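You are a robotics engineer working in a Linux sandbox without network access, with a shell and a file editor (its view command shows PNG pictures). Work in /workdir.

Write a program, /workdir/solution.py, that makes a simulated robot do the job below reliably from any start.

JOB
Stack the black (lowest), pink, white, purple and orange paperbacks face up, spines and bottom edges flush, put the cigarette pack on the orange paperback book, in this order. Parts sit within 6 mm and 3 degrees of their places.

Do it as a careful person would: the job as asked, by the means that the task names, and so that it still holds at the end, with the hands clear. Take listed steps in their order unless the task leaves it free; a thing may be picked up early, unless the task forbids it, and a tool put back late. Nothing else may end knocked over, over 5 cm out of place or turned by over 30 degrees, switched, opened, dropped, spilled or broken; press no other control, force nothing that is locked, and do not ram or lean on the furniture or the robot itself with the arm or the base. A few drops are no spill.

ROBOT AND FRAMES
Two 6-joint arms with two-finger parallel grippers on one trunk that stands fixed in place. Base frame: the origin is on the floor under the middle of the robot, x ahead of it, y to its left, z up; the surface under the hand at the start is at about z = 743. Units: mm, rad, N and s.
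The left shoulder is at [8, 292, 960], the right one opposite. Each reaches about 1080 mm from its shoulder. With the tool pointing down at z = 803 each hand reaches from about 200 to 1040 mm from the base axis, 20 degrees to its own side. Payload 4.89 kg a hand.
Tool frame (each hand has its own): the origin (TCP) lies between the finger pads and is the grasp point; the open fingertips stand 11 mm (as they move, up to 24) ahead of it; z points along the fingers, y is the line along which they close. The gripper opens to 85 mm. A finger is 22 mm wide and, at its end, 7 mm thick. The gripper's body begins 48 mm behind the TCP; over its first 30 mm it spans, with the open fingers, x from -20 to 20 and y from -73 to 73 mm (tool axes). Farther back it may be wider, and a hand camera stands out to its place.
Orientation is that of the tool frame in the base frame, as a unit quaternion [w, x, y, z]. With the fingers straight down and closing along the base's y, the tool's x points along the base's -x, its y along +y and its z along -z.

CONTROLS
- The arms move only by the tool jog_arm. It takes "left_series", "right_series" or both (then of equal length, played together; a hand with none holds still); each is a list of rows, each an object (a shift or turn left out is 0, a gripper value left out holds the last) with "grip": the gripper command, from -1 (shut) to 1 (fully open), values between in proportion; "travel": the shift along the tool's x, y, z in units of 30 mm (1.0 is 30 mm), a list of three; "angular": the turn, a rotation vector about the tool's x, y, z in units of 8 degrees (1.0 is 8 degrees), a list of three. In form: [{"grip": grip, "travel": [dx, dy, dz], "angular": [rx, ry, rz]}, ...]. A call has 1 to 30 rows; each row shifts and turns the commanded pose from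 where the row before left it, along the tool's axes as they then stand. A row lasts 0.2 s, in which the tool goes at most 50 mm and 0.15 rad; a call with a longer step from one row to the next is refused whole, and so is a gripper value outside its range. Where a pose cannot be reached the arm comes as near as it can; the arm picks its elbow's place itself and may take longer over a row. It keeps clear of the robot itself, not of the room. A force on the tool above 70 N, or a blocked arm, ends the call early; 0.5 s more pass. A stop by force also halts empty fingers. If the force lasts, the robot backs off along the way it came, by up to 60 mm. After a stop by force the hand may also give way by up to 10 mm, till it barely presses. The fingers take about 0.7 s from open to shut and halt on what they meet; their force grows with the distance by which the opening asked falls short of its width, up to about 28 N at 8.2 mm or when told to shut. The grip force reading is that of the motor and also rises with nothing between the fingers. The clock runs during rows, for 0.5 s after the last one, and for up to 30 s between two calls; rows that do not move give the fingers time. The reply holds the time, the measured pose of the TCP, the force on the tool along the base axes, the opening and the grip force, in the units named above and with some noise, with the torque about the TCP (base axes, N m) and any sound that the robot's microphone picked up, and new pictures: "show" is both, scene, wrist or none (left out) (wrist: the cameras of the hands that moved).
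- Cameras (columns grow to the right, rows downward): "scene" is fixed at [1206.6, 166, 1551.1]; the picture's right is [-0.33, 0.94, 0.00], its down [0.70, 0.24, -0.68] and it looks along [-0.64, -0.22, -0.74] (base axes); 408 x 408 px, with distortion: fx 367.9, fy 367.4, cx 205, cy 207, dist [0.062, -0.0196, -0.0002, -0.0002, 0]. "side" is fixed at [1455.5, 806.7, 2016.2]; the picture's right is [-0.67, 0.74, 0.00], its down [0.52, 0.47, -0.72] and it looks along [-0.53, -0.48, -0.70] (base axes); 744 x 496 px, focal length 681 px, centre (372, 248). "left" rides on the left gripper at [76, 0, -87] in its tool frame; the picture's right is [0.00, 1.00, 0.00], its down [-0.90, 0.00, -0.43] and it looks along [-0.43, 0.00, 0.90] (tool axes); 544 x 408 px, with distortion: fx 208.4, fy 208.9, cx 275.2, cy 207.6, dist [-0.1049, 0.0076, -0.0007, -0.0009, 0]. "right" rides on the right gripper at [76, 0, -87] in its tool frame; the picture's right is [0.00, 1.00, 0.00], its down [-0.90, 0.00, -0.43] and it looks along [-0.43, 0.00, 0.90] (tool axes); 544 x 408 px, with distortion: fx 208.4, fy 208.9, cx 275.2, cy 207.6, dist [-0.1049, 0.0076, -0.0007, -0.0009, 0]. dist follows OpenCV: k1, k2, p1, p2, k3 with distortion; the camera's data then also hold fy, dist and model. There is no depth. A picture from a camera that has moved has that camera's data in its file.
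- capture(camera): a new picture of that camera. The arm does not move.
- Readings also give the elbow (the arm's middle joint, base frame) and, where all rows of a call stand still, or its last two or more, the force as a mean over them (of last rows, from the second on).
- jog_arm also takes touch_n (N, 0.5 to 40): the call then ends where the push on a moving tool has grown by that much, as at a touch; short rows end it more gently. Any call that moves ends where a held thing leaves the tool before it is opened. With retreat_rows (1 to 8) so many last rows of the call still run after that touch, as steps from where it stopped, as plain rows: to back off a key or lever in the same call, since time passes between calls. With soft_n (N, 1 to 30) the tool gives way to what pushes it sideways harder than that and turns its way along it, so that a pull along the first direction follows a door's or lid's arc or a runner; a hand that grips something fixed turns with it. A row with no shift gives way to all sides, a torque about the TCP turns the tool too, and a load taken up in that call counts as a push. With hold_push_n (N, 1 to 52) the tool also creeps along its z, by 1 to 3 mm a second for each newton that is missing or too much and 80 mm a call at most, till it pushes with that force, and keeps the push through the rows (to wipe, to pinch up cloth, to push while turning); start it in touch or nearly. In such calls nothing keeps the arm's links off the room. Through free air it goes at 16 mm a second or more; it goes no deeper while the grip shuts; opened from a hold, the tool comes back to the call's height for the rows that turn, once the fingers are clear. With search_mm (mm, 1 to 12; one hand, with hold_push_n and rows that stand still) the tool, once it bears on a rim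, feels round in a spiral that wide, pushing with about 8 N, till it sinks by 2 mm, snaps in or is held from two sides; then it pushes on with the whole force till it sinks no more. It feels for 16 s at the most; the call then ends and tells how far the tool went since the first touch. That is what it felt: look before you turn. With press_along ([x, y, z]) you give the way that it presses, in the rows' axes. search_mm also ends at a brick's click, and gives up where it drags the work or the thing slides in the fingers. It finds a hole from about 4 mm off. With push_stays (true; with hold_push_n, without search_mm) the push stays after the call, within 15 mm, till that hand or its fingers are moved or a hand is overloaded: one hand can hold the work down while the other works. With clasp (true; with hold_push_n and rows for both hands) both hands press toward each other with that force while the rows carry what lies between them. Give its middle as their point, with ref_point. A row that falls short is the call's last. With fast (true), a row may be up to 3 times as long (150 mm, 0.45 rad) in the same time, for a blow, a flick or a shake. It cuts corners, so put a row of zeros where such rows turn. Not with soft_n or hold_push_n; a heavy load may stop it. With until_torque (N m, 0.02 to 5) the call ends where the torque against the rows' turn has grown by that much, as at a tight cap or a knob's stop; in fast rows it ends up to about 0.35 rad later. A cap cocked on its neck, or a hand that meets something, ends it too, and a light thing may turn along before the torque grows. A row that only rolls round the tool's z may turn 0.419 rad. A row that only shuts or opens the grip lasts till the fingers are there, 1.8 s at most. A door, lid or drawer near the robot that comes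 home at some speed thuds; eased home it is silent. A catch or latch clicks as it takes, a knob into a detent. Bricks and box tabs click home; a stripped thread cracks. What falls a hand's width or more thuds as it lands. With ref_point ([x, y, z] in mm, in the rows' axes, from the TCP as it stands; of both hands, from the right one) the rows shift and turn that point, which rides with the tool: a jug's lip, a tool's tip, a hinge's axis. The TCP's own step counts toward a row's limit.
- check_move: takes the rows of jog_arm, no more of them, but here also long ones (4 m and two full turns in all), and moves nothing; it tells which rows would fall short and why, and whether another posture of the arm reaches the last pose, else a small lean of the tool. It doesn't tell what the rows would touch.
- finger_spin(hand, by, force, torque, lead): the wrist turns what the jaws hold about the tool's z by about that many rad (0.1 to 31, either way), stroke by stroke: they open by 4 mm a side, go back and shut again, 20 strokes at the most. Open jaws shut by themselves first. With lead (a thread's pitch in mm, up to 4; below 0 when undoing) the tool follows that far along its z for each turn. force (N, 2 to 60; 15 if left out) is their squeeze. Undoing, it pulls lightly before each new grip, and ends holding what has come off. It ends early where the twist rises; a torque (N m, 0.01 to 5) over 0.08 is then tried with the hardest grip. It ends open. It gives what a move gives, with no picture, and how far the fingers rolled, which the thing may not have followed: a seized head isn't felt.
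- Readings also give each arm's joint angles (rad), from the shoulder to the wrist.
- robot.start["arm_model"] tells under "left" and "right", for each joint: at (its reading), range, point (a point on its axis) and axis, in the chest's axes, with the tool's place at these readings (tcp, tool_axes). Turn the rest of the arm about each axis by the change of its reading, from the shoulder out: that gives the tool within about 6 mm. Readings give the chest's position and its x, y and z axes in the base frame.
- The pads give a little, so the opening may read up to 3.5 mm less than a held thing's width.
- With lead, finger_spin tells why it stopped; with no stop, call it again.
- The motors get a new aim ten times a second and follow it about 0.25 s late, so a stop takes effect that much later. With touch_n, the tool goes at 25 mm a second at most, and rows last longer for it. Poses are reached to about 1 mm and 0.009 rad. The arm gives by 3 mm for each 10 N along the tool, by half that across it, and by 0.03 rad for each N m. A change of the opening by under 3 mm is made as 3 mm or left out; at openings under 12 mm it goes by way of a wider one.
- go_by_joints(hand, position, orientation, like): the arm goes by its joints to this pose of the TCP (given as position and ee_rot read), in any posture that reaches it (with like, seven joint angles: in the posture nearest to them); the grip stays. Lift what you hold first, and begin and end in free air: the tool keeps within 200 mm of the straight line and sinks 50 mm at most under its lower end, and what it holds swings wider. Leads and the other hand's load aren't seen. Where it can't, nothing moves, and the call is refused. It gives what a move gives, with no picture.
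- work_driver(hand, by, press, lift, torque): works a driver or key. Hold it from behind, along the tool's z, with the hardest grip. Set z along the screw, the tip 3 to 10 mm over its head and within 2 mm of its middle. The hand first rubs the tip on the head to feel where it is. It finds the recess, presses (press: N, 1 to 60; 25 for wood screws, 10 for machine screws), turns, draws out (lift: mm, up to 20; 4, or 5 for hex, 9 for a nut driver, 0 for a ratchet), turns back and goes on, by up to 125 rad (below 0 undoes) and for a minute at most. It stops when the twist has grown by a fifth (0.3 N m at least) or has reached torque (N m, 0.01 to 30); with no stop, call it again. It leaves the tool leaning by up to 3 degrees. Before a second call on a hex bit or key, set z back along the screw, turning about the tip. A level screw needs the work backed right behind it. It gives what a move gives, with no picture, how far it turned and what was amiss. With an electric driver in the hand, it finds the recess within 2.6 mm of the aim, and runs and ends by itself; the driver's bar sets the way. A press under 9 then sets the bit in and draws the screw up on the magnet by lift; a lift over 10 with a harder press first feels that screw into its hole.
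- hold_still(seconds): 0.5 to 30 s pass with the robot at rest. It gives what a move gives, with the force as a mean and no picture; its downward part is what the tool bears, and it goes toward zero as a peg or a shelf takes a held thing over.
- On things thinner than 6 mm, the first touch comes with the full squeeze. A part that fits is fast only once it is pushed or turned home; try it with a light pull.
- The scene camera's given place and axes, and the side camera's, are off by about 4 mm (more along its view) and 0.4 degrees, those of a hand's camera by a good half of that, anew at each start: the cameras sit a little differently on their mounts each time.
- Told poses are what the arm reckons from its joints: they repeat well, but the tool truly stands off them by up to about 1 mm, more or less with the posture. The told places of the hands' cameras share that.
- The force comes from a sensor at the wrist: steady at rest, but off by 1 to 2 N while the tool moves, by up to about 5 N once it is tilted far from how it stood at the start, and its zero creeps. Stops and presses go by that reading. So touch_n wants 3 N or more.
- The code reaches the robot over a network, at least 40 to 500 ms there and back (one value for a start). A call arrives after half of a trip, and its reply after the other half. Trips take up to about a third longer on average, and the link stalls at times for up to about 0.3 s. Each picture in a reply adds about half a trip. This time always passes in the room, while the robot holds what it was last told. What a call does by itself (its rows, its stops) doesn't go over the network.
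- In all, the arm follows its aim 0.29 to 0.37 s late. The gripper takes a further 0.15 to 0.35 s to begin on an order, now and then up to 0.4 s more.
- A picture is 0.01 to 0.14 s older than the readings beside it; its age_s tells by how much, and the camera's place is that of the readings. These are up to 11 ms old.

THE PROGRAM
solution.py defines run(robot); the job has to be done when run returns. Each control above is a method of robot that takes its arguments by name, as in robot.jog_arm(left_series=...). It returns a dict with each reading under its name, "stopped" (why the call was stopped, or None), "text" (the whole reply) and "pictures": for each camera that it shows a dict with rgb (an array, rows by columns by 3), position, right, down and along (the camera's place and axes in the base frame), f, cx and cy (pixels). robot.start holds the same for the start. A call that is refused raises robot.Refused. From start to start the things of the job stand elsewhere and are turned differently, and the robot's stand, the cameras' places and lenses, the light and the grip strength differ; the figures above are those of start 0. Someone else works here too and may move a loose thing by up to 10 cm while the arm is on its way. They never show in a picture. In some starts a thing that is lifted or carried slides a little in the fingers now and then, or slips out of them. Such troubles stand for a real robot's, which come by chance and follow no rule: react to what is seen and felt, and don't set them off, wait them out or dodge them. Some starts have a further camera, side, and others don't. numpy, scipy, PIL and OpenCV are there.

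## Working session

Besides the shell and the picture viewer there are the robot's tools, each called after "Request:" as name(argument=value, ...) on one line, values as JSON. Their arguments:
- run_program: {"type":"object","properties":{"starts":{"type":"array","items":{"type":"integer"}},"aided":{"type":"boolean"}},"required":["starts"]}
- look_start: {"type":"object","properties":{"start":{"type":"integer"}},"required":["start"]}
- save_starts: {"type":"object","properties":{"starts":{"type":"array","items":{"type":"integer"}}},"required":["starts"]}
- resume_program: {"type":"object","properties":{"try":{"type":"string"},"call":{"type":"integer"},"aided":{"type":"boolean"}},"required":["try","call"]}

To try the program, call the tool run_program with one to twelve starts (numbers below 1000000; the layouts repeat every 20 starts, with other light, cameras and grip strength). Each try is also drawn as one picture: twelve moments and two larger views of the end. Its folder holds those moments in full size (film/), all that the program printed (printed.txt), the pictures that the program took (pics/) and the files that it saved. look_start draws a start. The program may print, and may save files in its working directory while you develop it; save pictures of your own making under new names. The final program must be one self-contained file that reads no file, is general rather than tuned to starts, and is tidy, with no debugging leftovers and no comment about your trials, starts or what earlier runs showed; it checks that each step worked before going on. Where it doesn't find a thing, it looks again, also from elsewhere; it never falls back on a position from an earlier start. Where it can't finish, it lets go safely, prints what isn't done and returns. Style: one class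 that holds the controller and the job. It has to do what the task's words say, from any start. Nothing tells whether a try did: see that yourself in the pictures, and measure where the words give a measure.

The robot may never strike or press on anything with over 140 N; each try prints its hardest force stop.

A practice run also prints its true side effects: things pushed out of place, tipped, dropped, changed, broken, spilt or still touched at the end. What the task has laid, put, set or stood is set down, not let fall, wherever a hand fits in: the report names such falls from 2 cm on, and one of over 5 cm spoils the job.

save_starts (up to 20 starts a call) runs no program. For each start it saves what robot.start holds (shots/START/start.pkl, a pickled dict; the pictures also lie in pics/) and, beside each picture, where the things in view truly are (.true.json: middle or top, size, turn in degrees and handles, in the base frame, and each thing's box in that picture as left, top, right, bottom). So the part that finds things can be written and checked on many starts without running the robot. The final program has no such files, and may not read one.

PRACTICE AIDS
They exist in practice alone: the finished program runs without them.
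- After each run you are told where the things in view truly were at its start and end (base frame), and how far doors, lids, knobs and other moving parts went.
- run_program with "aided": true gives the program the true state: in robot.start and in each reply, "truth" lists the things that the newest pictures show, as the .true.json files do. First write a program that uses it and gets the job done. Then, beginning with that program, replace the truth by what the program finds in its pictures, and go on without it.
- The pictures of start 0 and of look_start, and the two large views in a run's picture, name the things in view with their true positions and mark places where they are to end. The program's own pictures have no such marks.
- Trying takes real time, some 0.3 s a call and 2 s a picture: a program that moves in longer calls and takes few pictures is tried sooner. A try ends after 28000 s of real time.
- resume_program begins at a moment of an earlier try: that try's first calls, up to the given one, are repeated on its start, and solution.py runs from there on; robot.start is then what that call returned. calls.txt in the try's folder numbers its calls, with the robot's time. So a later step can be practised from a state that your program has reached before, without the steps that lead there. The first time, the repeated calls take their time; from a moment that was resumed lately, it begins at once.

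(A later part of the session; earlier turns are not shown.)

View /tmp/y.png

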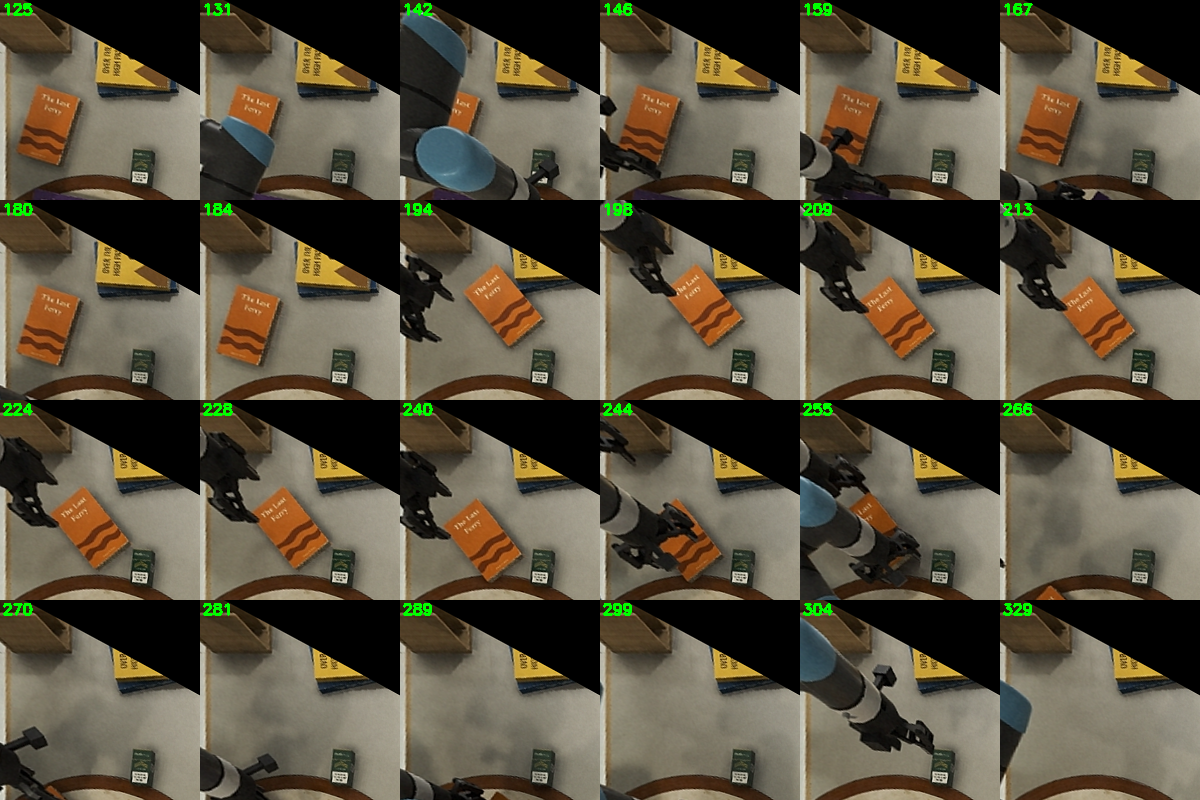

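```bash
cd /workdir; ls dev runs | head -150; wc -l dev/p_*.py; cat dev/p_plan.py
```

```text
dev:
adj.json
base.py
both.sh
build.sh
df.py
df2.py
df3.py
df4.py
df5.py
df6.py
dragstat.py
e1.py
e2.py
e3.py
e4.py
e5.py
e6.py
e7.py
exp_cig.py
exp_drag.py
exp_drag2.py
exp_side.py
geo.py
lay.py
lay2.py
layouts.pkl
m.png
m1.png
m_all.png
master.pkl
meas.py
mkexp.sh
mktpl.py
mktpl2.py
mkyel.py
mont.py
o.png
ortho.py
ortho2.py
p_ctrl.py
p_ctrl_v1.py
p_ctrl_v2.py
p_ctrl_v3.py
p_ctrl_v4.py
p_ctrl_v5.py
p_ctrl_v6.py
p_ctrl_v7.py
p_ctrl_v8.py
p_debug.py
p_head.py
p_head_v4.py
p_head_v5.py
p_head_v6.py
p_head_v7.py
p_plan.py
p_plan_v2.py
p_plan_v3.py
p_plan_v4.py
p_plan_v5.py
p_plan_v6.py
p_vision.py
pack_tpl.py
pics.py
prints.txt
prints_v1.txt
pushstat.py
rect.pkl
side_0.png
side_12.png
side_16.png
side_4.png
side_8.png
sol_022.py
sol_031.py
sol_034.py
sol_036.py
tc.py
tp.py
tp2.sh
tp3.py
tp3.sh
tpile.py
ts.py
tse.py
tsf.py
tsv.py
tt.py
tv.py
yellow.npy

runs:
002_start4
003_start4
004_start4
005_start19
006_start19
007_start4
008_start4
009_start0
009_start117
009_start21
009_start43
009_start65
009_start88
010_start4
011_start19
012_start19
013_start0
013_start19
013_start4
014_start201
014_start202
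014_start203
014_start205
014_start206
014_start207
014_start213
014_start214
015_start203
016_start201
016_start203
016_start205
016_start206
016_start207
016_start209
016_start213
016_start214
017_start226
017_start228
017_start230
017_start231
017_start232
017_start233
017_start235
017_start236
017_start237
017_start238
018_start226
018_start233
018_start235
019_start230
019_start236
020_start230
021_start300
021_start301
021_start302
021_start303
021_start304
021_start305
   689 dev/p_ctrl.py
   568 dev/p_ctrl_v1.py
   597 dev/p_ctrl_v2.py
   624 dev/p_ctrl_v3.py
   626 dev/p_ctrl_v4.py
   656 dev/p_ctrl_v5.py
   660 dev/p_ctrl_v6.py
   683 dev/p_ctrl_v7.py
   685 dev/p_ctrl_v8.py
    98 dev/p_debug.py
    81 dev/p_head.py
    74 dev/p_head_v4.py
    75 dev/p_head_v5.py
    78 dev/p_head_v6.py
    79 dev/p_head_v7.py
   479 dev/p_plan.py
   289 dev/p_plan_v2.py
   383 dev/p_plan_v3.py
   442 dev/p_plan_v4.py
   443 dev/p_plan_v5.py
   474 dev/p_plan_v6.py
   233 dev/p_vision.py
  9016 total


# ---------------------------------------------------------------- planning
# A spot is [x, y, yaw]; arrays of many have these last. A box is a spot and two half sizes; arrays have these first.
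# A layout maps names to things (spot, level, top, leaning, fixed). A cost of 1 is about one handling.


def shifted(spots, along, across=0.0):
    """Spots moved along their own x and y."""
    x, y, yaw = np.moveaxis(spots, -1, 0)
    c, s = np.cos(yaw, dtype=np.float32), np.sin(yaw, dtype=np.float32)
    return np.stack([x + along * c - across * s, y + along * s + across * c, yaw], -1)


def boxes(spots, half_x, half_y):
    return np.array(np.broadcast_arrays(*np.moveaxis(spots, -1, 0), half_x, half_y), np.float32)


def outline(name, spots, margin=0.0):
    return boxes(spots, SIZES[name][0] / 2 + margin, SIZES[name][1] / 2 + margin)


def corners(name, spots):
    width, length, _ = SIZES[name]
    return np.stack([shifted(spots, i * width / 2, j * length / 2)[..., :2] for i in (-1, 1) for j in (-1, 1)])


def gap(first, second):
    """How far boxes lie apart; negative where they overlap."""
    (x1, y1, yaw1, a1, b1), (x2, y2, yaw2, a2, b2) = first, second
    c1, s1, c2, s2, dx, dy = np.cos(yaw1), np.sin(yaw1), np.cos(yaw2), np.sin(yaw2), x2 - x1, y2 - y1
    c, s = abs(c1 * c2 + s1 * s2), abs(c1 * s2 - s1 * c2)
    return np.maximum(
        np.maximum(abs(dx * c1 + dy * s1) - a1 - a2 * c - b2 * s, abs(dy * c1 - dx * s1) - b1 - a2 * s - b2 * c),
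        np.maximum(abs(dx * c2 + dy * s2) - a2 - a1 * c - b1 * s, abs(dy * c2 - dx * s2) - b2 - a1 * s - b1 * c))


def room(box, others, height=0.0):
    """The gap between boxes and the nearest of the things that rise above a height."""
    least = np.full(box.shape[1:], 1e3, np.float32)
    for thing in others.values():
        if thing.top > height:
            least = np.minimum(least, gap(box, thing.box))
    return least


def without(layout, *names):
    return {name: thing for name, thing in layout.items() if name not in names}


def depth_inside(area, points):
    """How far points lie inside a convex area that is given by its half planes."""
    return -np.max(points @ area[:, :2].T + area[:, 2], axis=-1)


def work_area(table, layout):
    """The round table and, as far as books lie on it, the long table that adjoins it, as half planes."""
    points = [table + RIM[1] * unit(np.radians(np.arange(0, 360, 10)))]
    for name, thing in layout.items():
        if np.linalg.norm(thing.spot[:2] - table) > RIM[1]:
            points += [corners(name, thing.spot), [[table[0] + RIM[1], 0.75 * thing.spot[1] + 0.25 * table[1]]]]
    return ConvexHull(np.vstack(points)).equations


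def strain(margin, ample):
    """The cost of a small margin; infinite where none is left."""
    lack = np.clip(1 - margin / ample, 0, 1) ** 2
    return np.where(margin < 0, np.inf, 0.4 * lack + 0.6 * (lack * lack) ** 2)


def flush(name, spots, below=BOOKS[0]):
    """Where a thing belongs in a stack, given the spot of a book in that stack."""
    book = BOOKS[-1] if name == PACK else name
    goal = shifted(spots, (SIZES[book][0] - SIZES[below][0]) / 2, (SIZES[book][1] - SIZES[below][1]) / 2)
    return shifted(goal, 0, PACK_LEAD) if name == PACK else goal


def stack_level(name):
    return sum(SIZES[book][2] for book in BOOKS[:ORDER.index(name)])


def reach_costs(distance):
    return strain(np.minimum(distance - REACH[0], REACH[1] - distance), 60)


def from_base(hand, points):
    return np.linalg.norm(points[..., :2] - BASES[hand], axis=-1)


def easy_heading(hand, points):
    """The heading at points that leaves the wrist the most room to turn either way."""
    outward = points[..., :2] - BASES[hand]
    return np.pi + np.arctan2(outward[..., 1], outward[..., 0]) + 0.17 * np.sign(BASES[hand][1])


def crossing_costs(hand, points):
    """The cost of a lone hand's going over to the side where the other one is parked."""
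    return strain(points[..., 1] * np.sign(BASES[hand][1]) + 170, 120)


def facing(name, spots, side, out=0.0):
    """Spots that look outward from the middle of one of a thing's four edges."""
    return shifted(spots + [0, 0, side * QUARTER], SIZES[name][side % 2] / 2 + out)


def finger_room(places, opening, others, height):
    """The room for the fingers of a hand at places, among the things that rise above a height."""
    fingers = [shifted(places, 0, across * (opening / 2 + 6.5)) for across in (-1, 1)]
    return np.minimum(*(room(boxes(finger, (FINGER + FINGER_GAP) / 2, 8), others, height) for finger in fingers))


def body_room(places, opening, others, level):
    """The room for a gripper's body and linkage, with its fingertips at a level."""
    return room(boxes(places, 26, 51 + 0.29 * opening), others, level + 30)


def camera_room(places, others, height):
    return room(boxes(shifted(places, 80), 35, 30), others, height)


def clasp_costs(name, spots, level, others):
    """The cost of clasping a book at spots, for each of the four sides that the left hand may take."""
    costs = []
    for side in range(4):
        limit = 80 if side % 2 else 74 - 0.09 * abs(spots[..., 1])  # degrees askew at which the arms near each other
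        cost = strain(limit - np.degrees(abs(wrap(spots[..., 2] + (side - 1) * QUARTER))), 50)
        for hand, edge in zip(BASES, (side, side + 2)):
            places = facing(name, spots, edge, (FINGER + FINGER_GAP) / 2)
            free = np.minimum(body_room(places, 85, others, level), camera_room(places, others, level + 75))
            free = np.minimum(free, finger_room(places, 85, others, level + 0.2))
            cost = cost + reach_costs(from_base(hand, shifted(places, 10))) + strain(free - 4, 15)
        costs.append(cost)
    return np.stack(costs, -1)


def pinch_costs(spots, level, others):
    """The cost of pinching the pack at spots, for each hand."""
    places = shifted(spots, 0, PACK_GRASP) + [0, 0, QUARTER]
    free = np.minimum(finger_room(places, PACK_OPENING, others, level + 0.2),
                      body_room(places, PACK_OPENING, others, level))
    return np.stack([reach_costs(from_base(hand, places)) + crossing_costs(hand, places) + strain(free - 4, 15)
                     for hand in BASES], -1)


def grip_costs(name, spots, level, others):
    return pinch_costs(spots, level, others) if name == PACK else clasp_costs(name, spots, level, others)


def free_spots(name, others, area):
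    """A grid of spots where a thing fits on the table."""
    grid = np.meshgrid(np.arange(380, 860, 20), np.arange(-400, 501, 20), np.radians(np.arange(0, 360, 15)))
    spots = np.stack(grid, -1).reshape(-1, 3)
    spots = spots[depth_inside(area, spots[:, :2]) > 90]
    return spots[room(outline(name, spots), others) > 10]


def push_opening(name):
    return 24 if name == PACK else 85


def push_postures(name):
    """The hands, and the quarter turns of their tool from looking away from a pushed edge.

    The back of a single finger will do for the pack, which lets the gripper turn its thin side to the stack.
    """
    return [(hand, quarter) for quarter in range(0, 4, 1 if name == PACK else 2) for hand in BASES]


def push_places(name, spots, side, quarter):
    """The spots of a hand behind an edge."""
    depth = push_opening(name) / 2 + FINGER_BACK if quarter % 2 else FINGER / 2
    return facing(name, spots, side, depth + FINGER_GAP / 2) + [0, 0, quarter * QUARTER]


def push_lean(hand, places):
    """How far a hand has to lean toward its heading to reach places, and the reach that it still needs then."""
    toward = BASES[hand] - places[..., :2]
    ahead, aside = np.moveaxis(shifted(places * [0, 0, -1], toward[..., 0], toward[..., 1]), -1, 0)[:2]
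    short = ahead - np.sqrt(np.maximum((REACH[1] - 40) ** 2 - aside ** 2, 0))
    lean = np.arcsin(np.clip(short / LEAN_GAIN, 0, 0.5)) * (ahead > 400)
    return lean, np.hypot(aside, ahead - LEAN_GAIN * np.sin(lean))


def push_costs(name, spots, side, others):
    """The cost of pushing a thing at spots from a side, for each posture; the fingers may stand over thinner things."""
    costs, opening = [], push_opening(name)
    for quarter in sorted({quarter for _, quarter in push_postures(name)}):
        places = push_places(name, spots, side, quarter)
        free = np.minimum(finger_room(places, opening, others, SIZES[name][2] - PUSH_FACE),
                          body_room(places, opening, others, 0))
        upright, leaning = (strain(np.minimum(free, camera_room(places, others, top)) - 4, 15) for top in (75, 24))
        for hand in BASES:
            lean, distance = push_lean(hand, places)
            twist = np.degrees(abs(wrap(places[..., 2] - easy_heading(hand, places))))
            costs.append(reach_costs(distance) + crossing_costs(hand, places) + strain(150 - twist, 80)
                         + 0.5 * (quarter % 2) + np.where(lean > 0.1, leaning if quarter else np.inf, upright))
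    return np.stack(costs, -1)


def push_ways(name, spots, side):
    """The spots that a thing passes when it is pushed from a side, by starting spot, shape and length of the push."""
    aside, curvature = np.transpose(PUSH_SHAPES)[..., None]
    aside = aside * (name != PACK)  # which is too slick to follow a slant
    turn = curvature * PUSH_LENGTHS
    chord = PUSH_LENGTHS * np.sinc(turn / (2 * np.pi))
    starts = spots[:, None, None]
    heading = starts[..., 2] + (side + 2) * QUARTER + aside + turn / 2
    return starts + np.concatenate([chord[..., None] * unit(heading), turn[..., None] + 0 * starts[..., 2:]], -1)


def sliding_costs(name, spots, layout, area, first):
    """The cost of a thing's sliding through spots, where it may brush loose things aside a little.

    In a first push it may stay as close to anything as it is now, and ride over what it lies on.
    """
    now, costs = layout[name], 0
    spare = depth_inside(area, spots[..., :2]) - min(60, depth_inside(area, now.spot[:2]) - 4)
    for thing in without(layout, name).values():
        apart, present = gap(outline(name, spots), thing.box), gap(now.box, thing.box) if first else np.inf
        if thing.fixed:
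            spare = np.minimum(spare, apart - min(18, present - 2))
        elif now.level > thing.level and present < -2:
            costs = costs + np.maximum(present - apart - 20, 0) / 60
        else:
            spare = np.minimum(spare, apart + BRUSH)
            costs = costs + np.maximum(min(12, present) - apart, 0) / 12
    return costs + strain(spare, 15)


def cheapest_apart(spots, costs, cell):
    """Picks the cheapest of the spots in each cell of a grid."""
    order = np.argsort(costs)
    cells = np.floor(spots[order] / [cell, cell, cell / 110]).astype(int) @ [1000000, 1000, 1]
    return order[np.unique(cells, return_index=True)[1]]


def push_field(name, layout, area, must_land=True):
    """Where up to three pushes take a thing: the spots, their costs, and a function for the pushes to one of them.

    Where it need not land on the table, there is a single push.
    """
    others = without(layout, name)
    starts, totals = layout[name].spot[None], np.zeros(1)
    origins = np.array([-1])
    found = np.zeros((0, 9))  # x, y, yaw, cost, row of the start, posture, side, shape, length
    for number in range(3 if must_land else 1):
        known = len(found)
        for side in range(4):
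            usable = np.isfinite(push_costs(name, starts, side, others)).any(axis=-1)
            ways = push_ways(name, starts[usable], side)
            tight = sliding_costs(name, ways, layout, area, first=number == 0)
            costs = np.maximum.accumulate(push_costs(name, ways, side, others) + tight[..., None], axis=2)
            postures = costs.argmin(axis=-1)
            effort = 1 + PUSH_LENGTHS / 500 + abs(ways[..., 2] - ways[..., :1, 2]) / 5
            costs = costs.min(axis=-1) + totals[usable, None, None] + effort
            landed = (room(outline(name, ways), others) > (14 if layout[name].level else 8)) | (not must_land)
            start, shape, length = at = np.nonzero(np.isfinite(costs) & landed & (PUSH_LENGTHS > 0))
            rows = [ways[at], costs[at], origins[usable][start], postures[at], np.full(len(start), side), shape, length]
            found = np.vstack([found, np.column_stack(rows)])
        origins = cheapest_apart(found[:, :3], found[:, 3], 40)
        origins = origins[origins >= known]
        origins = origins[np.argsort(found[origins, 3] + np.linalg.norm(found[origins, :2] - HANDY, axis=1) / 150)[:80]]
        starts, totals = found[origins, :3], found[origins, 3]
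    ends = cheapest_apart(found[:, :3], found[:, 3], 14)

    def pushes_to(end):
        pushes, row = [], ends[end]
        while row >= 0:
            row, posture, side, shape, length = found[row, 4:].astype(int)
            start = found[row, :3] if row >= 0 else layout[name].spot
            way = push_ways(name, start[None], side)[0, shape, :length + 1]
            pushes.insert(0, ("push", (*push_postures(name)[posture], side), way))
        return pushes

    return found[ends, :3], found[ends, 3], pushes_to


def route(name, layout, area, costs_from):
    """The cheapest way, by pushes or carries or both, to a spot from which costs_from(spots, level) is low.

    Gives the cost, the first step (None to stay) and the boxes that the way needs free.
    """
    thing, others = layout[name], without(layout, name)
    plans = [(np.inf, None, [])]
    places = free_spots(name, others, area)
    costs = grip_costs(name, places, 0, others)
    usable = np.isfinite(costs).any(axis=1)
    places, costs = places[usable], costs[usable]
    put_costs, put_spots = np.full(costs.shape[1], np.inf), np.zeros((costs.shape[1], 3))
    if len(places):
        carry = costs + 1.2 + np.linalg.norm(places[:, :2] - thing.spot[:2], axis=1)[:, None] / 1500
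        carry += 0.05 * abs(wrap(places[:, 2:] - thing.spot[2]))
        onward = costs_from(places, 0)
        onward = np.minimum(onward, (costs + (carry + onward[:, None]).min(axis=0)).min(axis=1))
        costs = carry + onward[:, None]
        put_costs, put_spots = costs.min(axis=0), places[costs.argmin(axis=0)]
    if not thing.leaning:
        plans.append((costs_from(thing.spot[None], thing.level)[0], None, [outline(name, thing.spot, 35)]))
        costs = grip_costs(name, thing.spot, thing.level, others) + put_costs
        grip = np.argmin(costs)
        plans.append((costs[grip], ("carry", grip, put_spots[grip]),
                      [outline(name, spot, 35) for spot in (thing.spot, put_spots[grip])]))
    if thing.leaning or thing.level < 25:
        ends, totals, pushes_to = push_field(name, layout, area)
        if len(ends):
            costs = np.column_stack([grip_costs(name, ends, 0, others) + put_costs, costs_from(ends, 0)])
            costs += totals[:, None]
            end, grip = np.unravel_index(np.argmin(costs), costs.shape)
            pushes = pushes_to(end)
            needed = [outline(name, spot, 35) for spot in (ends[end], *put_spots[grip:grip + 1])]
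            for _, (*_, side), way in pushes:
                needed += [*outline(name, way[::2], 6).T, boxes(facing(name, way[0], side, 14), 20, 60)]
            plans.append((costs[end, grip], pushes[0], needed))
    return min(plans, key=lambda plan: plan[0])


def site_judge(layout, area):
    """A function that tells what the rest of the job would cost with the lowest book at given spots."""
    lowest, slides = BOOKS[0], {}
    rest = without(layout, lowest)
    for name in BOOKS[1:]:
        if name in rest and np.isinf(clasp_costs(name, rest[name].spot, 0, without(rest, name))).all():
            for crowd, clearing in ((rest, 0), (without(rest, *(set(ORDER) - {name})), 2.5)):
                ends, costs, _ = push_field(name, crowd, area)
                costs = costs[:, None] + clasp_costs(name, ends, 0, without(crowd, name)) + clearing
                if np.isfinite(costs).any():
                    break
            picks = [np.argsort(side)[:min(np.isfinite(side).sum(), 240):8] for side in costs.T]
            slides[name] = [(ends[pick], side[pick]) for pick, side in zip(picks, costs.T)]
        rest = without(rest, name)
    apart = abs(np.arange(4) - np.arange(4)[:, None])
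    regrips = 1.3 * np.minimum(apart, 4 - apart)

    def judge(spots, lying):
        others = without(layout, lowest)
        costs = strain(depth_inside(area, corners(lowest, spots)).min(axis=0), 15) + (lying and np.inf)
        costs += strain(room(outline(lowest, spots), others) - 8, 25)
        for name in ORDER[1:]:
            alive = np.isfinite(costs)
            sites, level, thing = spots[alive], stack_level(name), others.pop(name, None)
            around = {**others, lowest: SimpleNamespace(box=outline(lowest, sites, 6), top=level)}
            if name == PACK:
                costs[alive] += pinch_costs(flush(name, sites), level, {}).min(-1)
                if thing:
                    hemmed_in = gap(around[lowest].box, thing.box) < 110
                    costs[alive] += np.minimum(pinch_costs(thing.spot, 0, around).min(-1), 1.5 + DOUBTFUL * hemmed_in)
                else:
                    costs[alive] += 0.7
                continue
            take = clasp_costs(name, thing.spot, 0, around) if thing else np.full((len(sites), 4), 1.5)
            for side, (ends, slide_costs) in enumerate(slides.get(name, ())):
                stack, midway = outline(lowest, sites[:, None]), (ends + thing.spot) / 2
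                free = np.minimum(gap(stack, outline(name, ends)) - 45, gap(stack, outline(name, midway)) - 20)
                take[:, side] = np.minimum(take[:, side], np.min(slide_costs + strain(free, 1), axis=1, initial=np.inf))
            put = clasp_costs(name, flush(name, sites), level, others)
            take = np.minimum(take, 1.5 + DOUBTFUL)
            costs[alive] += (take[:, :, None] + regrips + put[:, None, :]).min(axis=(1, 2), initial=np.inf)
        return costs

    return judge


def goal_route(name, layout, area, goal):
    """The route of a thing to its place in the stack; the lowest book's is to a good site for the stack."""
    others, level = without(layout, name), stack_level(name)
    if name == BOOKS[0]:
        return route(name, layout, area, site_judge(layout, area))
    put = grip_costs(name, goal, level, others)

    def grips(spots, lying):
        return grip_costs(name, spots, lying, others) + put

    cost, step, needed = route(name, layout, area, lambda spots, lying: grips(spots, lying).min(-1))
    if step is None:
        step = ("stack", np.argmin(grips(layout[name].spot, layout[name].level)), goal)
    return cost, step, needed + [outline(name, goal, 35)]


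def things_on(name, layout):
    thing = layout[name]
    return [other for other, upper in without(layout, name).items()
            if upper.level > thing.level + 1 and gap(thing.box, upper.box) < -2]


def park_route(name, layout, area, needed):
    """The route that takes a thing to the table, clear of the needed boxes."""
    def costs_from(spots, lying):
        free = np.min([gap(outline(name, spots), box) for box in needed], axis=0)
        near = room(outline(name, spots), without(layout, name))
        ample = 120 if name == PACK else 30
        remote = np.min([from_base(hand, corners(name, spots)).max(axis=0) for hand in BASES], axis=0)
        return (strain(free - 8, ample) + strain(near - 8, ample) + 2 * strain(REACH[1] + 90 - remote, 160)
                + np.minimum(grip_costs(name, spots, 0, {}).min(-1), 1.5) + (lying and np.inf))

    return route(name, layout, area, costs_from)


def drag_clear(name, layout, area):
    """A short drag by its top that takes a thing away from fixed ones or toward the hands; None if there is none."""
    thing, others, opening = layout[name], without(layout, name), push_opening(name)
    shifts = 0.4 * SIZES[name][0] * unit(np.radians(np.arange(0, 360, 15)))  # after which a finger is still on it
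    ways = thing.spot + np.linspace(0, 1, 4)[:, None, None] * np.pad(shifts, ((0, 0), (0, 1)))
    fixed = {key: other for key, other in others.items() if other.fixed}
    ease = 2 * np.minimum(room(outline(name, ways), fixed), 60) - np.linalg.norm(ways[..., :2] - HANDY, axis=-1)
    gains = ease[-1] - ease[0] - 10 * sliding_costs(name, ways, layout, area, first=True).max(axis=0)
    way, options = ways[:, np.argmax(gains)], []
    for hand in BASES:
        for twist in np.radians(np.arange(-135, 136, 15)):
            heading = easy_heading(hand, way[0]) + twist
            places = way * [1, 1, 0] + [0, 0, heading]
            lean, distance = push_lean(hand, places)
            free = np.minimum(body_room(places, opening, others, thing.top),
                              camera_room(places, others, 24 if lean.max() > 0.1 else 75))
            cost = np.max(reach_costs(distance) + crossing_costs(hand, places) + strain(free - 4, 30))
            options.append((cost + abs(twist) / 10, (hand, heading, lean.max())))
    cost, posture = min(options)
    return ("drag", posture, way[-1]) if gains.max() > 10 and np.isfinite(cost) else None


def bring_nearer(layout, area):
    """For when no whole way is seen: the first loose thing that can be pushed toward the hands, and that push.

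    A thing that is too hemmed in to be pushed or taken is dragged.
    """
    for name in ORDER:
        thing = layout[name]
        if thing.fixed or things_on(name, layout):
            continue
        ends, costs, pushes_to = push_field(name, layout, area, must_land=not thing.level)
        gains = np.linalg.norm(thing.spot[:2] - HANDY) - np.linalg.norm(ends[:, :2] - HANDY, axis=1)
        if np.any(gains > 50 * costs):
            return name, pushes_to(np.argmax(gains - 50 * costs))[0]
        if thing.level < 15 and np.isinf(grip_costs(name, thing.spot, thing.level, without(layout, name))).all():
            step = drag_clear(name, layout, area)
            if step is not None:
                return name, step
    return None


def clearing_step(name, plan, layout, area, depth, thorough=False):
    """The cost of a thing's route plan(layout), the thing to handle first and the step to take with it.

    Up to depth things in a row are parked to free the way, and if thorough also where that only makes it cheaper.
    """
    def parking(other, needed):
        return clearing_step(other, lambda rest: park_route(other, rest, area, needed), layout, area, max(depth - 1, 0))

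    for upper in sorted(things_on(name, layout), key=lambda other: -layout[other].level):
        cost, mover, step = parking(upper, [outline(name, layout[name].spot, 30)])
        if step is not None:
            return cost + 1.5, mover, step
    cost, step, _ = plan(layout)
    best = (cost, name, step)
    loose = [other for other, thing in without(layout, name).items() if depth and not thing.fixed]
    for blockers in [*combinations(loose[::-1], 1), *combinations(loose, 2)]:
        if np.isfinite(best[0]) and (len(blockers) > 1 or not thorough or step is None):
            break
        cost, _, needed = plan(without(layout, *blockers))
        for blocker in blockers if cost + 1 < best[0] else ():
            extra, mover, first = parking(blocker, needed)
            total = cost + extra + 1.5 * (len(blockers) - 1)
            if first is not None and total < best[0]:
                best = (total, mover, first)
    return best


def next_step(name, layout, area, goal, parked=()):
    """The thing to handle next and the step to take with it, so that the named thing gets to its place.

    Parked lists the other things handled since it last moved; one that was handled in vain too often is left alone.
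    """
    layout = {key: SimpleNamespace(**{**vars(thing), "fixed": thing.fixed or parked.count(key) >= MAX_PARKINGS})
              for key, thing in layout.items()}
    for depth in (1, 2):
        cost, mover, step = clearing_step(name, lambda rest: goal_route(name, rest, area, goal), layout, area, depth,
                                          thorough=name == BOOKS[0])
        if np.isfinite(cost):
            return mover, step
    return bring_nearer(layout, area)
```

```bash
cd /workdir; cat dev/p_head.py; cat dev/p_debug.py; cat dev/build.sh
```

```text
"""Stacks five paperbacks flush in a given order and lays a cigarette pack on top.

The books are wider than a gripper opens, so both hands clasp a book between their open fingers. A thing that
lies on another, or out of reach, is first pushed along the table by one of its edges, or dragged by its top where
no finger fits behind it. All things are found by their print, and every step is planned anew from what the
cameras show.
"""
import base64
import zlib
from itertools import combinations
from types import SimpleNamespace

import cv2
import numpy as np
from scipy.optimize import least_squares
from scipy.sparse import coo_matrix
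from scipy.sparse.csgraph import dijkstra
from scipy.spatial import ConvexHull
from scipy.spatial.transform import Rotation

# Lengths are in mm, angles in rad and forces in N. Levels and tip heights count from the table top.
BOOKS = ("black", "pink", "white", "purple", "orange")
PACK = "pack"
ORDER = BOOKS + (PACK,)
PILE = "yellow"  # the upper of two spare books on the long table, which have to stay where they are
SIZES = {"black": (140, 232, 20.9), "pink": (140, 219, 9.0), "white": (142, 218, 12.0),
         "purple": (120, 186, 20.0), "orange": (111, 178, 15.9), PACK: (46, 86, 21.0), PILE: (112, 178, 33.0)}
PILE_MARGIN = 14  # by which the lower spare book stands out
TABLE_Z = 743.0
RIM = (312, 345)  # inner and outer radius of the round table's wooden rim
BASES = {"left": np.array([60.0, 420.0]), "right": np.array([60.0, -420.0])}
REACH = (330, 910)  # of an upright tool, from its arm's base
LEAN_GAIN = 220  # reach that a leaning tool gains, times the sine of its lean
FINGER = 22  # width of a finger
FINGER_BACK = 12  # thickness of a finger a little above its tip
FINGER_GAP = 6  # between the fingers and a book's edge as they go down
PACK_GRASP = -4  # along the pack from its middle, which keeps the fingers off the lid
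PACK_OPENING = 64
PACK_PINCH = (53.1, 49.9, 46.7, 43.5)  # small steps to a light squeeze, since the pack's walls are thin
PACK_LEAD = 4.5  # of the pack's middle toward its lid, so that its body lies centred on the book
QUARTER = np.pi / 2
CAMERAS = ("left", "right", "scene")
WORK_DEPTH = 645  # the hands stay this near the round table's middle, clear of what else stands on the long table
HOVER = 130  # height of the fingertips on free moves
TIP_CLEARANCE = 1.2  # between clasping fingertips and what the book lies on
CLASP_LEAN = np.radians(2.5)  # outward, so that the fingertips' inner edges bear on a book's lower half
SQUEEZE = 28
CLASP_STIFFNESS = 3.3  # N for each mm that a hand is told to go into a book's edge
PUSH_FACE = 7  # the least height of an edge that pushing fingers need
PUSH_SHAPES = [  # slant against the edge's normal, and turn for each mm
    (0, 0), (0.13, 0), (-0.13, 0), (0, 0.0025), (0, -0.0025), (-0.13, 0.004), (0.13, -0.004)]
BRUSH = 14  # how far a pushed thing may shove a loose one
PUSH_LENGTHS = np.arange(0, 320, 15)
DRAG_PRESS = 26
PACK_DRAG_PRESS = 8
HANDY = np.array([620, 0])  # where both hands work with ease
DOUBTFUL = 5  # the extra cost of leaving a thing where no way to take it is seen yet
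MAX_STEPS = 60
MAX_PARKINGS = 4
SURVEY = [  # x, y, z and heading in degrees, of the left and the right hand
    ((560, 250, 1050, 180), (560, -270, 1050, 180)),
    ((700, 130, 1000, 90), (700, -190, 1000, 270)),
    ((600, 200, 1000, 30), (600, -220, 1000, 330)),
    ((520, 330, 1000, 250), (520, -380, 1000, 110)),
    ((820, 230, 960, 150), (820, -260, 960, 210)),
]


def wrap(angle):
    return (angle + np.pi) % (2 * np.pi) - np.pi


def unit(angle):
    return np.stack([np.cos(angle), np.sin(angle)], axis=-1)


def turn_z(angle):
    c, s = np.cos(angle), np.sin(angle)
    return np.array([[c, -s, 0], [s, c, 0], [0, 0, 1]])




# ---- development wrapper
import time, pickle, traceback
np.set_printoptions(precision=1, suppress=True, linewidth=200)
TN={'black':'black paperback book','pink':'pale pink paperback book','white':'white paperback book','purple':'purple paperback book','orange':'orange paperback book','pack':'cigarette pack'}
def run(robot):
    log=open('log.txt','w'); T={}; state=dict(calls=0,t=0,mover=None); ev=[]
    def P(*a): print('%4d %5.0f'%(state['calls'],state['t']),*a,file=log,flush=True)
    def E(*a): P(*a); ev.append(' '.join(map(str,a)))
    class Proxy:
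        Refused=robot.Refused; start=robot.start
        def __getattr__(s,k):
            f=getattr(robot,k)
            def g(**kw):
                r=f(**kw); state['calls']+=1; state['t']=r.get('clock',state['t'])
                for x in r.get('truth') or []:
                    o=T.get(x['name'])
                    if o and x['name'] in TN.values() and x['name']!=TN.get(state['mover']):
                        d=np.subtract(x['centre'],o['centre'])
                        if np.linalg.norm(d)>2.5: E('  !! TRUTH moved',x['name'][:9],d,'yaw',x['yaw']-o['yaw'],'since call',o['call'])
                    T[x['name']]=dict(x,call=state['calls'])
                if r.get('stopped'): P('      STOP',r['stopped'][:100])
                elif 'short' in r.get('text','') and k=='jog_arm': P('      TEXT',[l for l in r['text'].split('\n') if 'short' in l][0][:200])
                for l in r.get('text','').split('\n'):
                    if 'thud' in l or 'sound' in l.lower(): P('      SOUND',l[-150:])
                return r
            return g
    job=BookStacker(Proxy())
    def fmt(s): return '(%.1f %.1f %.1f)'%(s[0],s[1],np.degrees(wrap(s[2])))
    def truth(n):
        t=T.get(TN[n])
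        if not t: return ''
        y=np.radians(t['yaw']); c=np.array(t['centre'][:2])+(6*unit(y+QUARTER) if n==PACK else 0)
        return 'true (%.0f %.0f %.0f) z%.0f tilt %d'%(*c,t['yaw'],t['centre'][2],t['tilt'])
    def thing(n):
        t=job.layout[n]; return '%s %s lv%.1f%s %s'%(n,fmt(t.spot),t.level,' LEAN' if t.leaning else '',truth(n))
    def hook(name,after=None,before=None):
        f=getattr(job,name)
        def g(*a,**k):
            if before: before(*a,**k)
            r=f(*a,**k)
            if after: after(r,*a,**k)
            return r
        setattr(job,name,g)
    G=globals()
    def fhook(name,after):
        f=G[name]
        def g(*a,**k):
            t0=time.time(); r=f(*a,**k); after(r,time.time()-t0,*a,**k); return r
        G[name]=g
    def planned(r,dt,name,*a):
        state['mover']=r and r[0]
        E('PLAN',name,'->',r and r[0],r and r[1] and (r[1][0],str(r[1][1]),fmt(r[1][2] if r[1][0]!='push' else r[1][2][-1])),'%.1fs'%dt)
        if not r: pickle.dump((name,a),open('fail.pkl','wb'))
    fhook('next_step',planned)
    disc=[]
    fhook('discover',lambda r,dt,m,*a: disc.append('%s %d'%([n for n in SIZES if job.models[n] is m][0],r is not None)))
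    last={}; info={}
    fhook('track',lambda r,dt,m,cams,p0: last.update(cov=coverage(m,r[1]),n=[len(s[2]) for s in r[1]],pose=r[0],d=r[0]-p0))
    def lt(): return 'cov %.2f %s d%s z%.1f tilt %.1f'%(last['cov'],last['n'],np.r_[last['d'][:3],np.degrees(last['d'][5])],last['pose'][2]-TABLE_Z,np.degrees(np.hypot(*last['pose'][3:5])))
    hook('survey',lambda r:([P('  ',thing(n)) for n in ORDER],P('  mounts',{k:np.r_[v[:3],np.degrees(v[3:])*10] for k,v in job.mounts.items()},disc)))
    prev={}
    hook('locate',lambda r,n,c: info.update({n:lt()}))
    def look_before(*a,**k): prev.update({n:job.layout[n].spot for n in ORDER}); disc.clear(); info.clear()
    def look_after(r,target=None,held=None):
        for n in info:
            o=offset(n,prev[n],job.layout[n].spot)
            if n==target or o>0: P('     see',r,thing(n),info[n],'moved %.1f'%o)
        if disc: P('     searched',disc)
    hook('look',look_after,look_before)
    hook('close_in',lambda r,n,*a: (P if r else E)('   close_in',r,n,lt()))
    hook('stack_is_unmoved',lambda r,c: (P if r else E)('   stack_unmoved',r,lt()))
    hook('centre_for',lambda r,g,goal,c: P('   centre_for',np.r_[(r-clasp_centre(goal,g.side))[:2],np.degrees((r-clasp_centre(goal,g.side))[2])],lt()))
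    def hold_after(r,grip,centre,height,squeeze=SQUEEZE,**k):
        F={h:turn_z(-centre[2])@(job.force(h)-grip.unloaded[h]) for h in BASES}
        P('      hold',fmt(centre),'h%.1f'%height,'err %.1f'%r if grip.held else 'LOST','F',F['left'],F['right'],'depth %.1f'%grip.depth,'trim',grip.trims['left'],grip.trims['right'],'turn %.2f'%np.degrees(grip.turn),
          'span %.1f'%(np.linalg.norm(job.measured('left')[0][:2]-job.measured('right')[0][:2])-2*grip.half))
    f=job.hold
    def hold(grip,centre,height,squeeze=SQUEEZE,pace=14):
        r=f(grip,centre,height,squeeze,pace); hold_after(r,grip,centre,height,squeeze); return r
    job.hold=hold
    hook('travel',lambda r,t,**k: r or P('      travel failed',{h:job.measured_stance(h)-t[h] for h in t}))
    hook('follow',lambda r,t,*a,**k: 'touch_n' in k and (P if r or k['touch_n']==3 else E)('      follow',r,k,{h:(job.measured(h)[0]-t[h][-1][:3],job.force(h),np.degrees(t[h][-1][3:])) for h in t}))
    hook('hover',lambda r,n,*a: r or E('   hover',r,n))
    hook('pinches_pack',lambda r,h: P('      pinch',r,job.reading[h+'_gripper_width'],job.reading[h+'_gripper_force']))
    hook('in_place',lambda r,n,g: job.layout[n].level>0 and E('  in_place',n,r,'off %.1f'%offset(n,job.layout[n].spot,g),np.r_[turn_z(-g[2])[:2,:2]@(job.layout[n].spot-g)[:2],np.degrees(wrap(job.layout[n].spot[2]-g[2]))]))
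    hook('add_obstacle',lambda r,b,t: np.isfinite(t) and E('  !! obstacle',b,t))
    hook('find',lambda r,n: r or E('  !! hunted',n))
    for k in ('let_go',): hook(k,before=lambda *a,k=k: E('  !!',k,*a))
    t0=time.time()
    try: job.run()
    except Exception: P(traceback.format_exc()); print(traceback.format_exc()[-400:])
    pickle.dump((job.layout,job.area),open('layout.pkl','wb'))
    if all(v in T for v in TN.values()):
        S={n:np.array([*T[TN[n]]['centre'][:2],np.radians(T[TN[n]]['yaw'])]) for n in ORDER}
        print('errors',' '.join('%.1f/%.0f'%(np.linalg.norm((S[n]-g)[:2]),np.degrees(wrap(S[n][2]-g[2]))) for n in ORDER[1:] for g in [flush(n,S['black']) if n!=PACK else S['orange']]))
    print('stack',len(job.stack),'plans',sum(e.startswith('PLAN') for e in ev),[e.strip()[:45] for e in ev if '!!' in e or ' False' in e[:30]][:8],'real %.0fs'%(time.time()-t0))
#!/bin/bash
cd /workdir/dev
python3 - "$1" <<'P'
import sys
head=open('p_head.py').read(); i=head.index('\n\ndef wrap')
s=head[:i]+'\n'+open('prints.txt').read()+head[i:].rstrip('\n')+'\n\n\n'+open('p_vision.py').read()+open('p_plan.py').read()+open('p_ctrl.py').read()
if sys.argv[1]=='debug': s+=open('p_debug.py').read()
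open('../solution.py','w').write(s)
compile(s,'solution.py','exec'); print(len(s.split('\n')),'lines')
P
```

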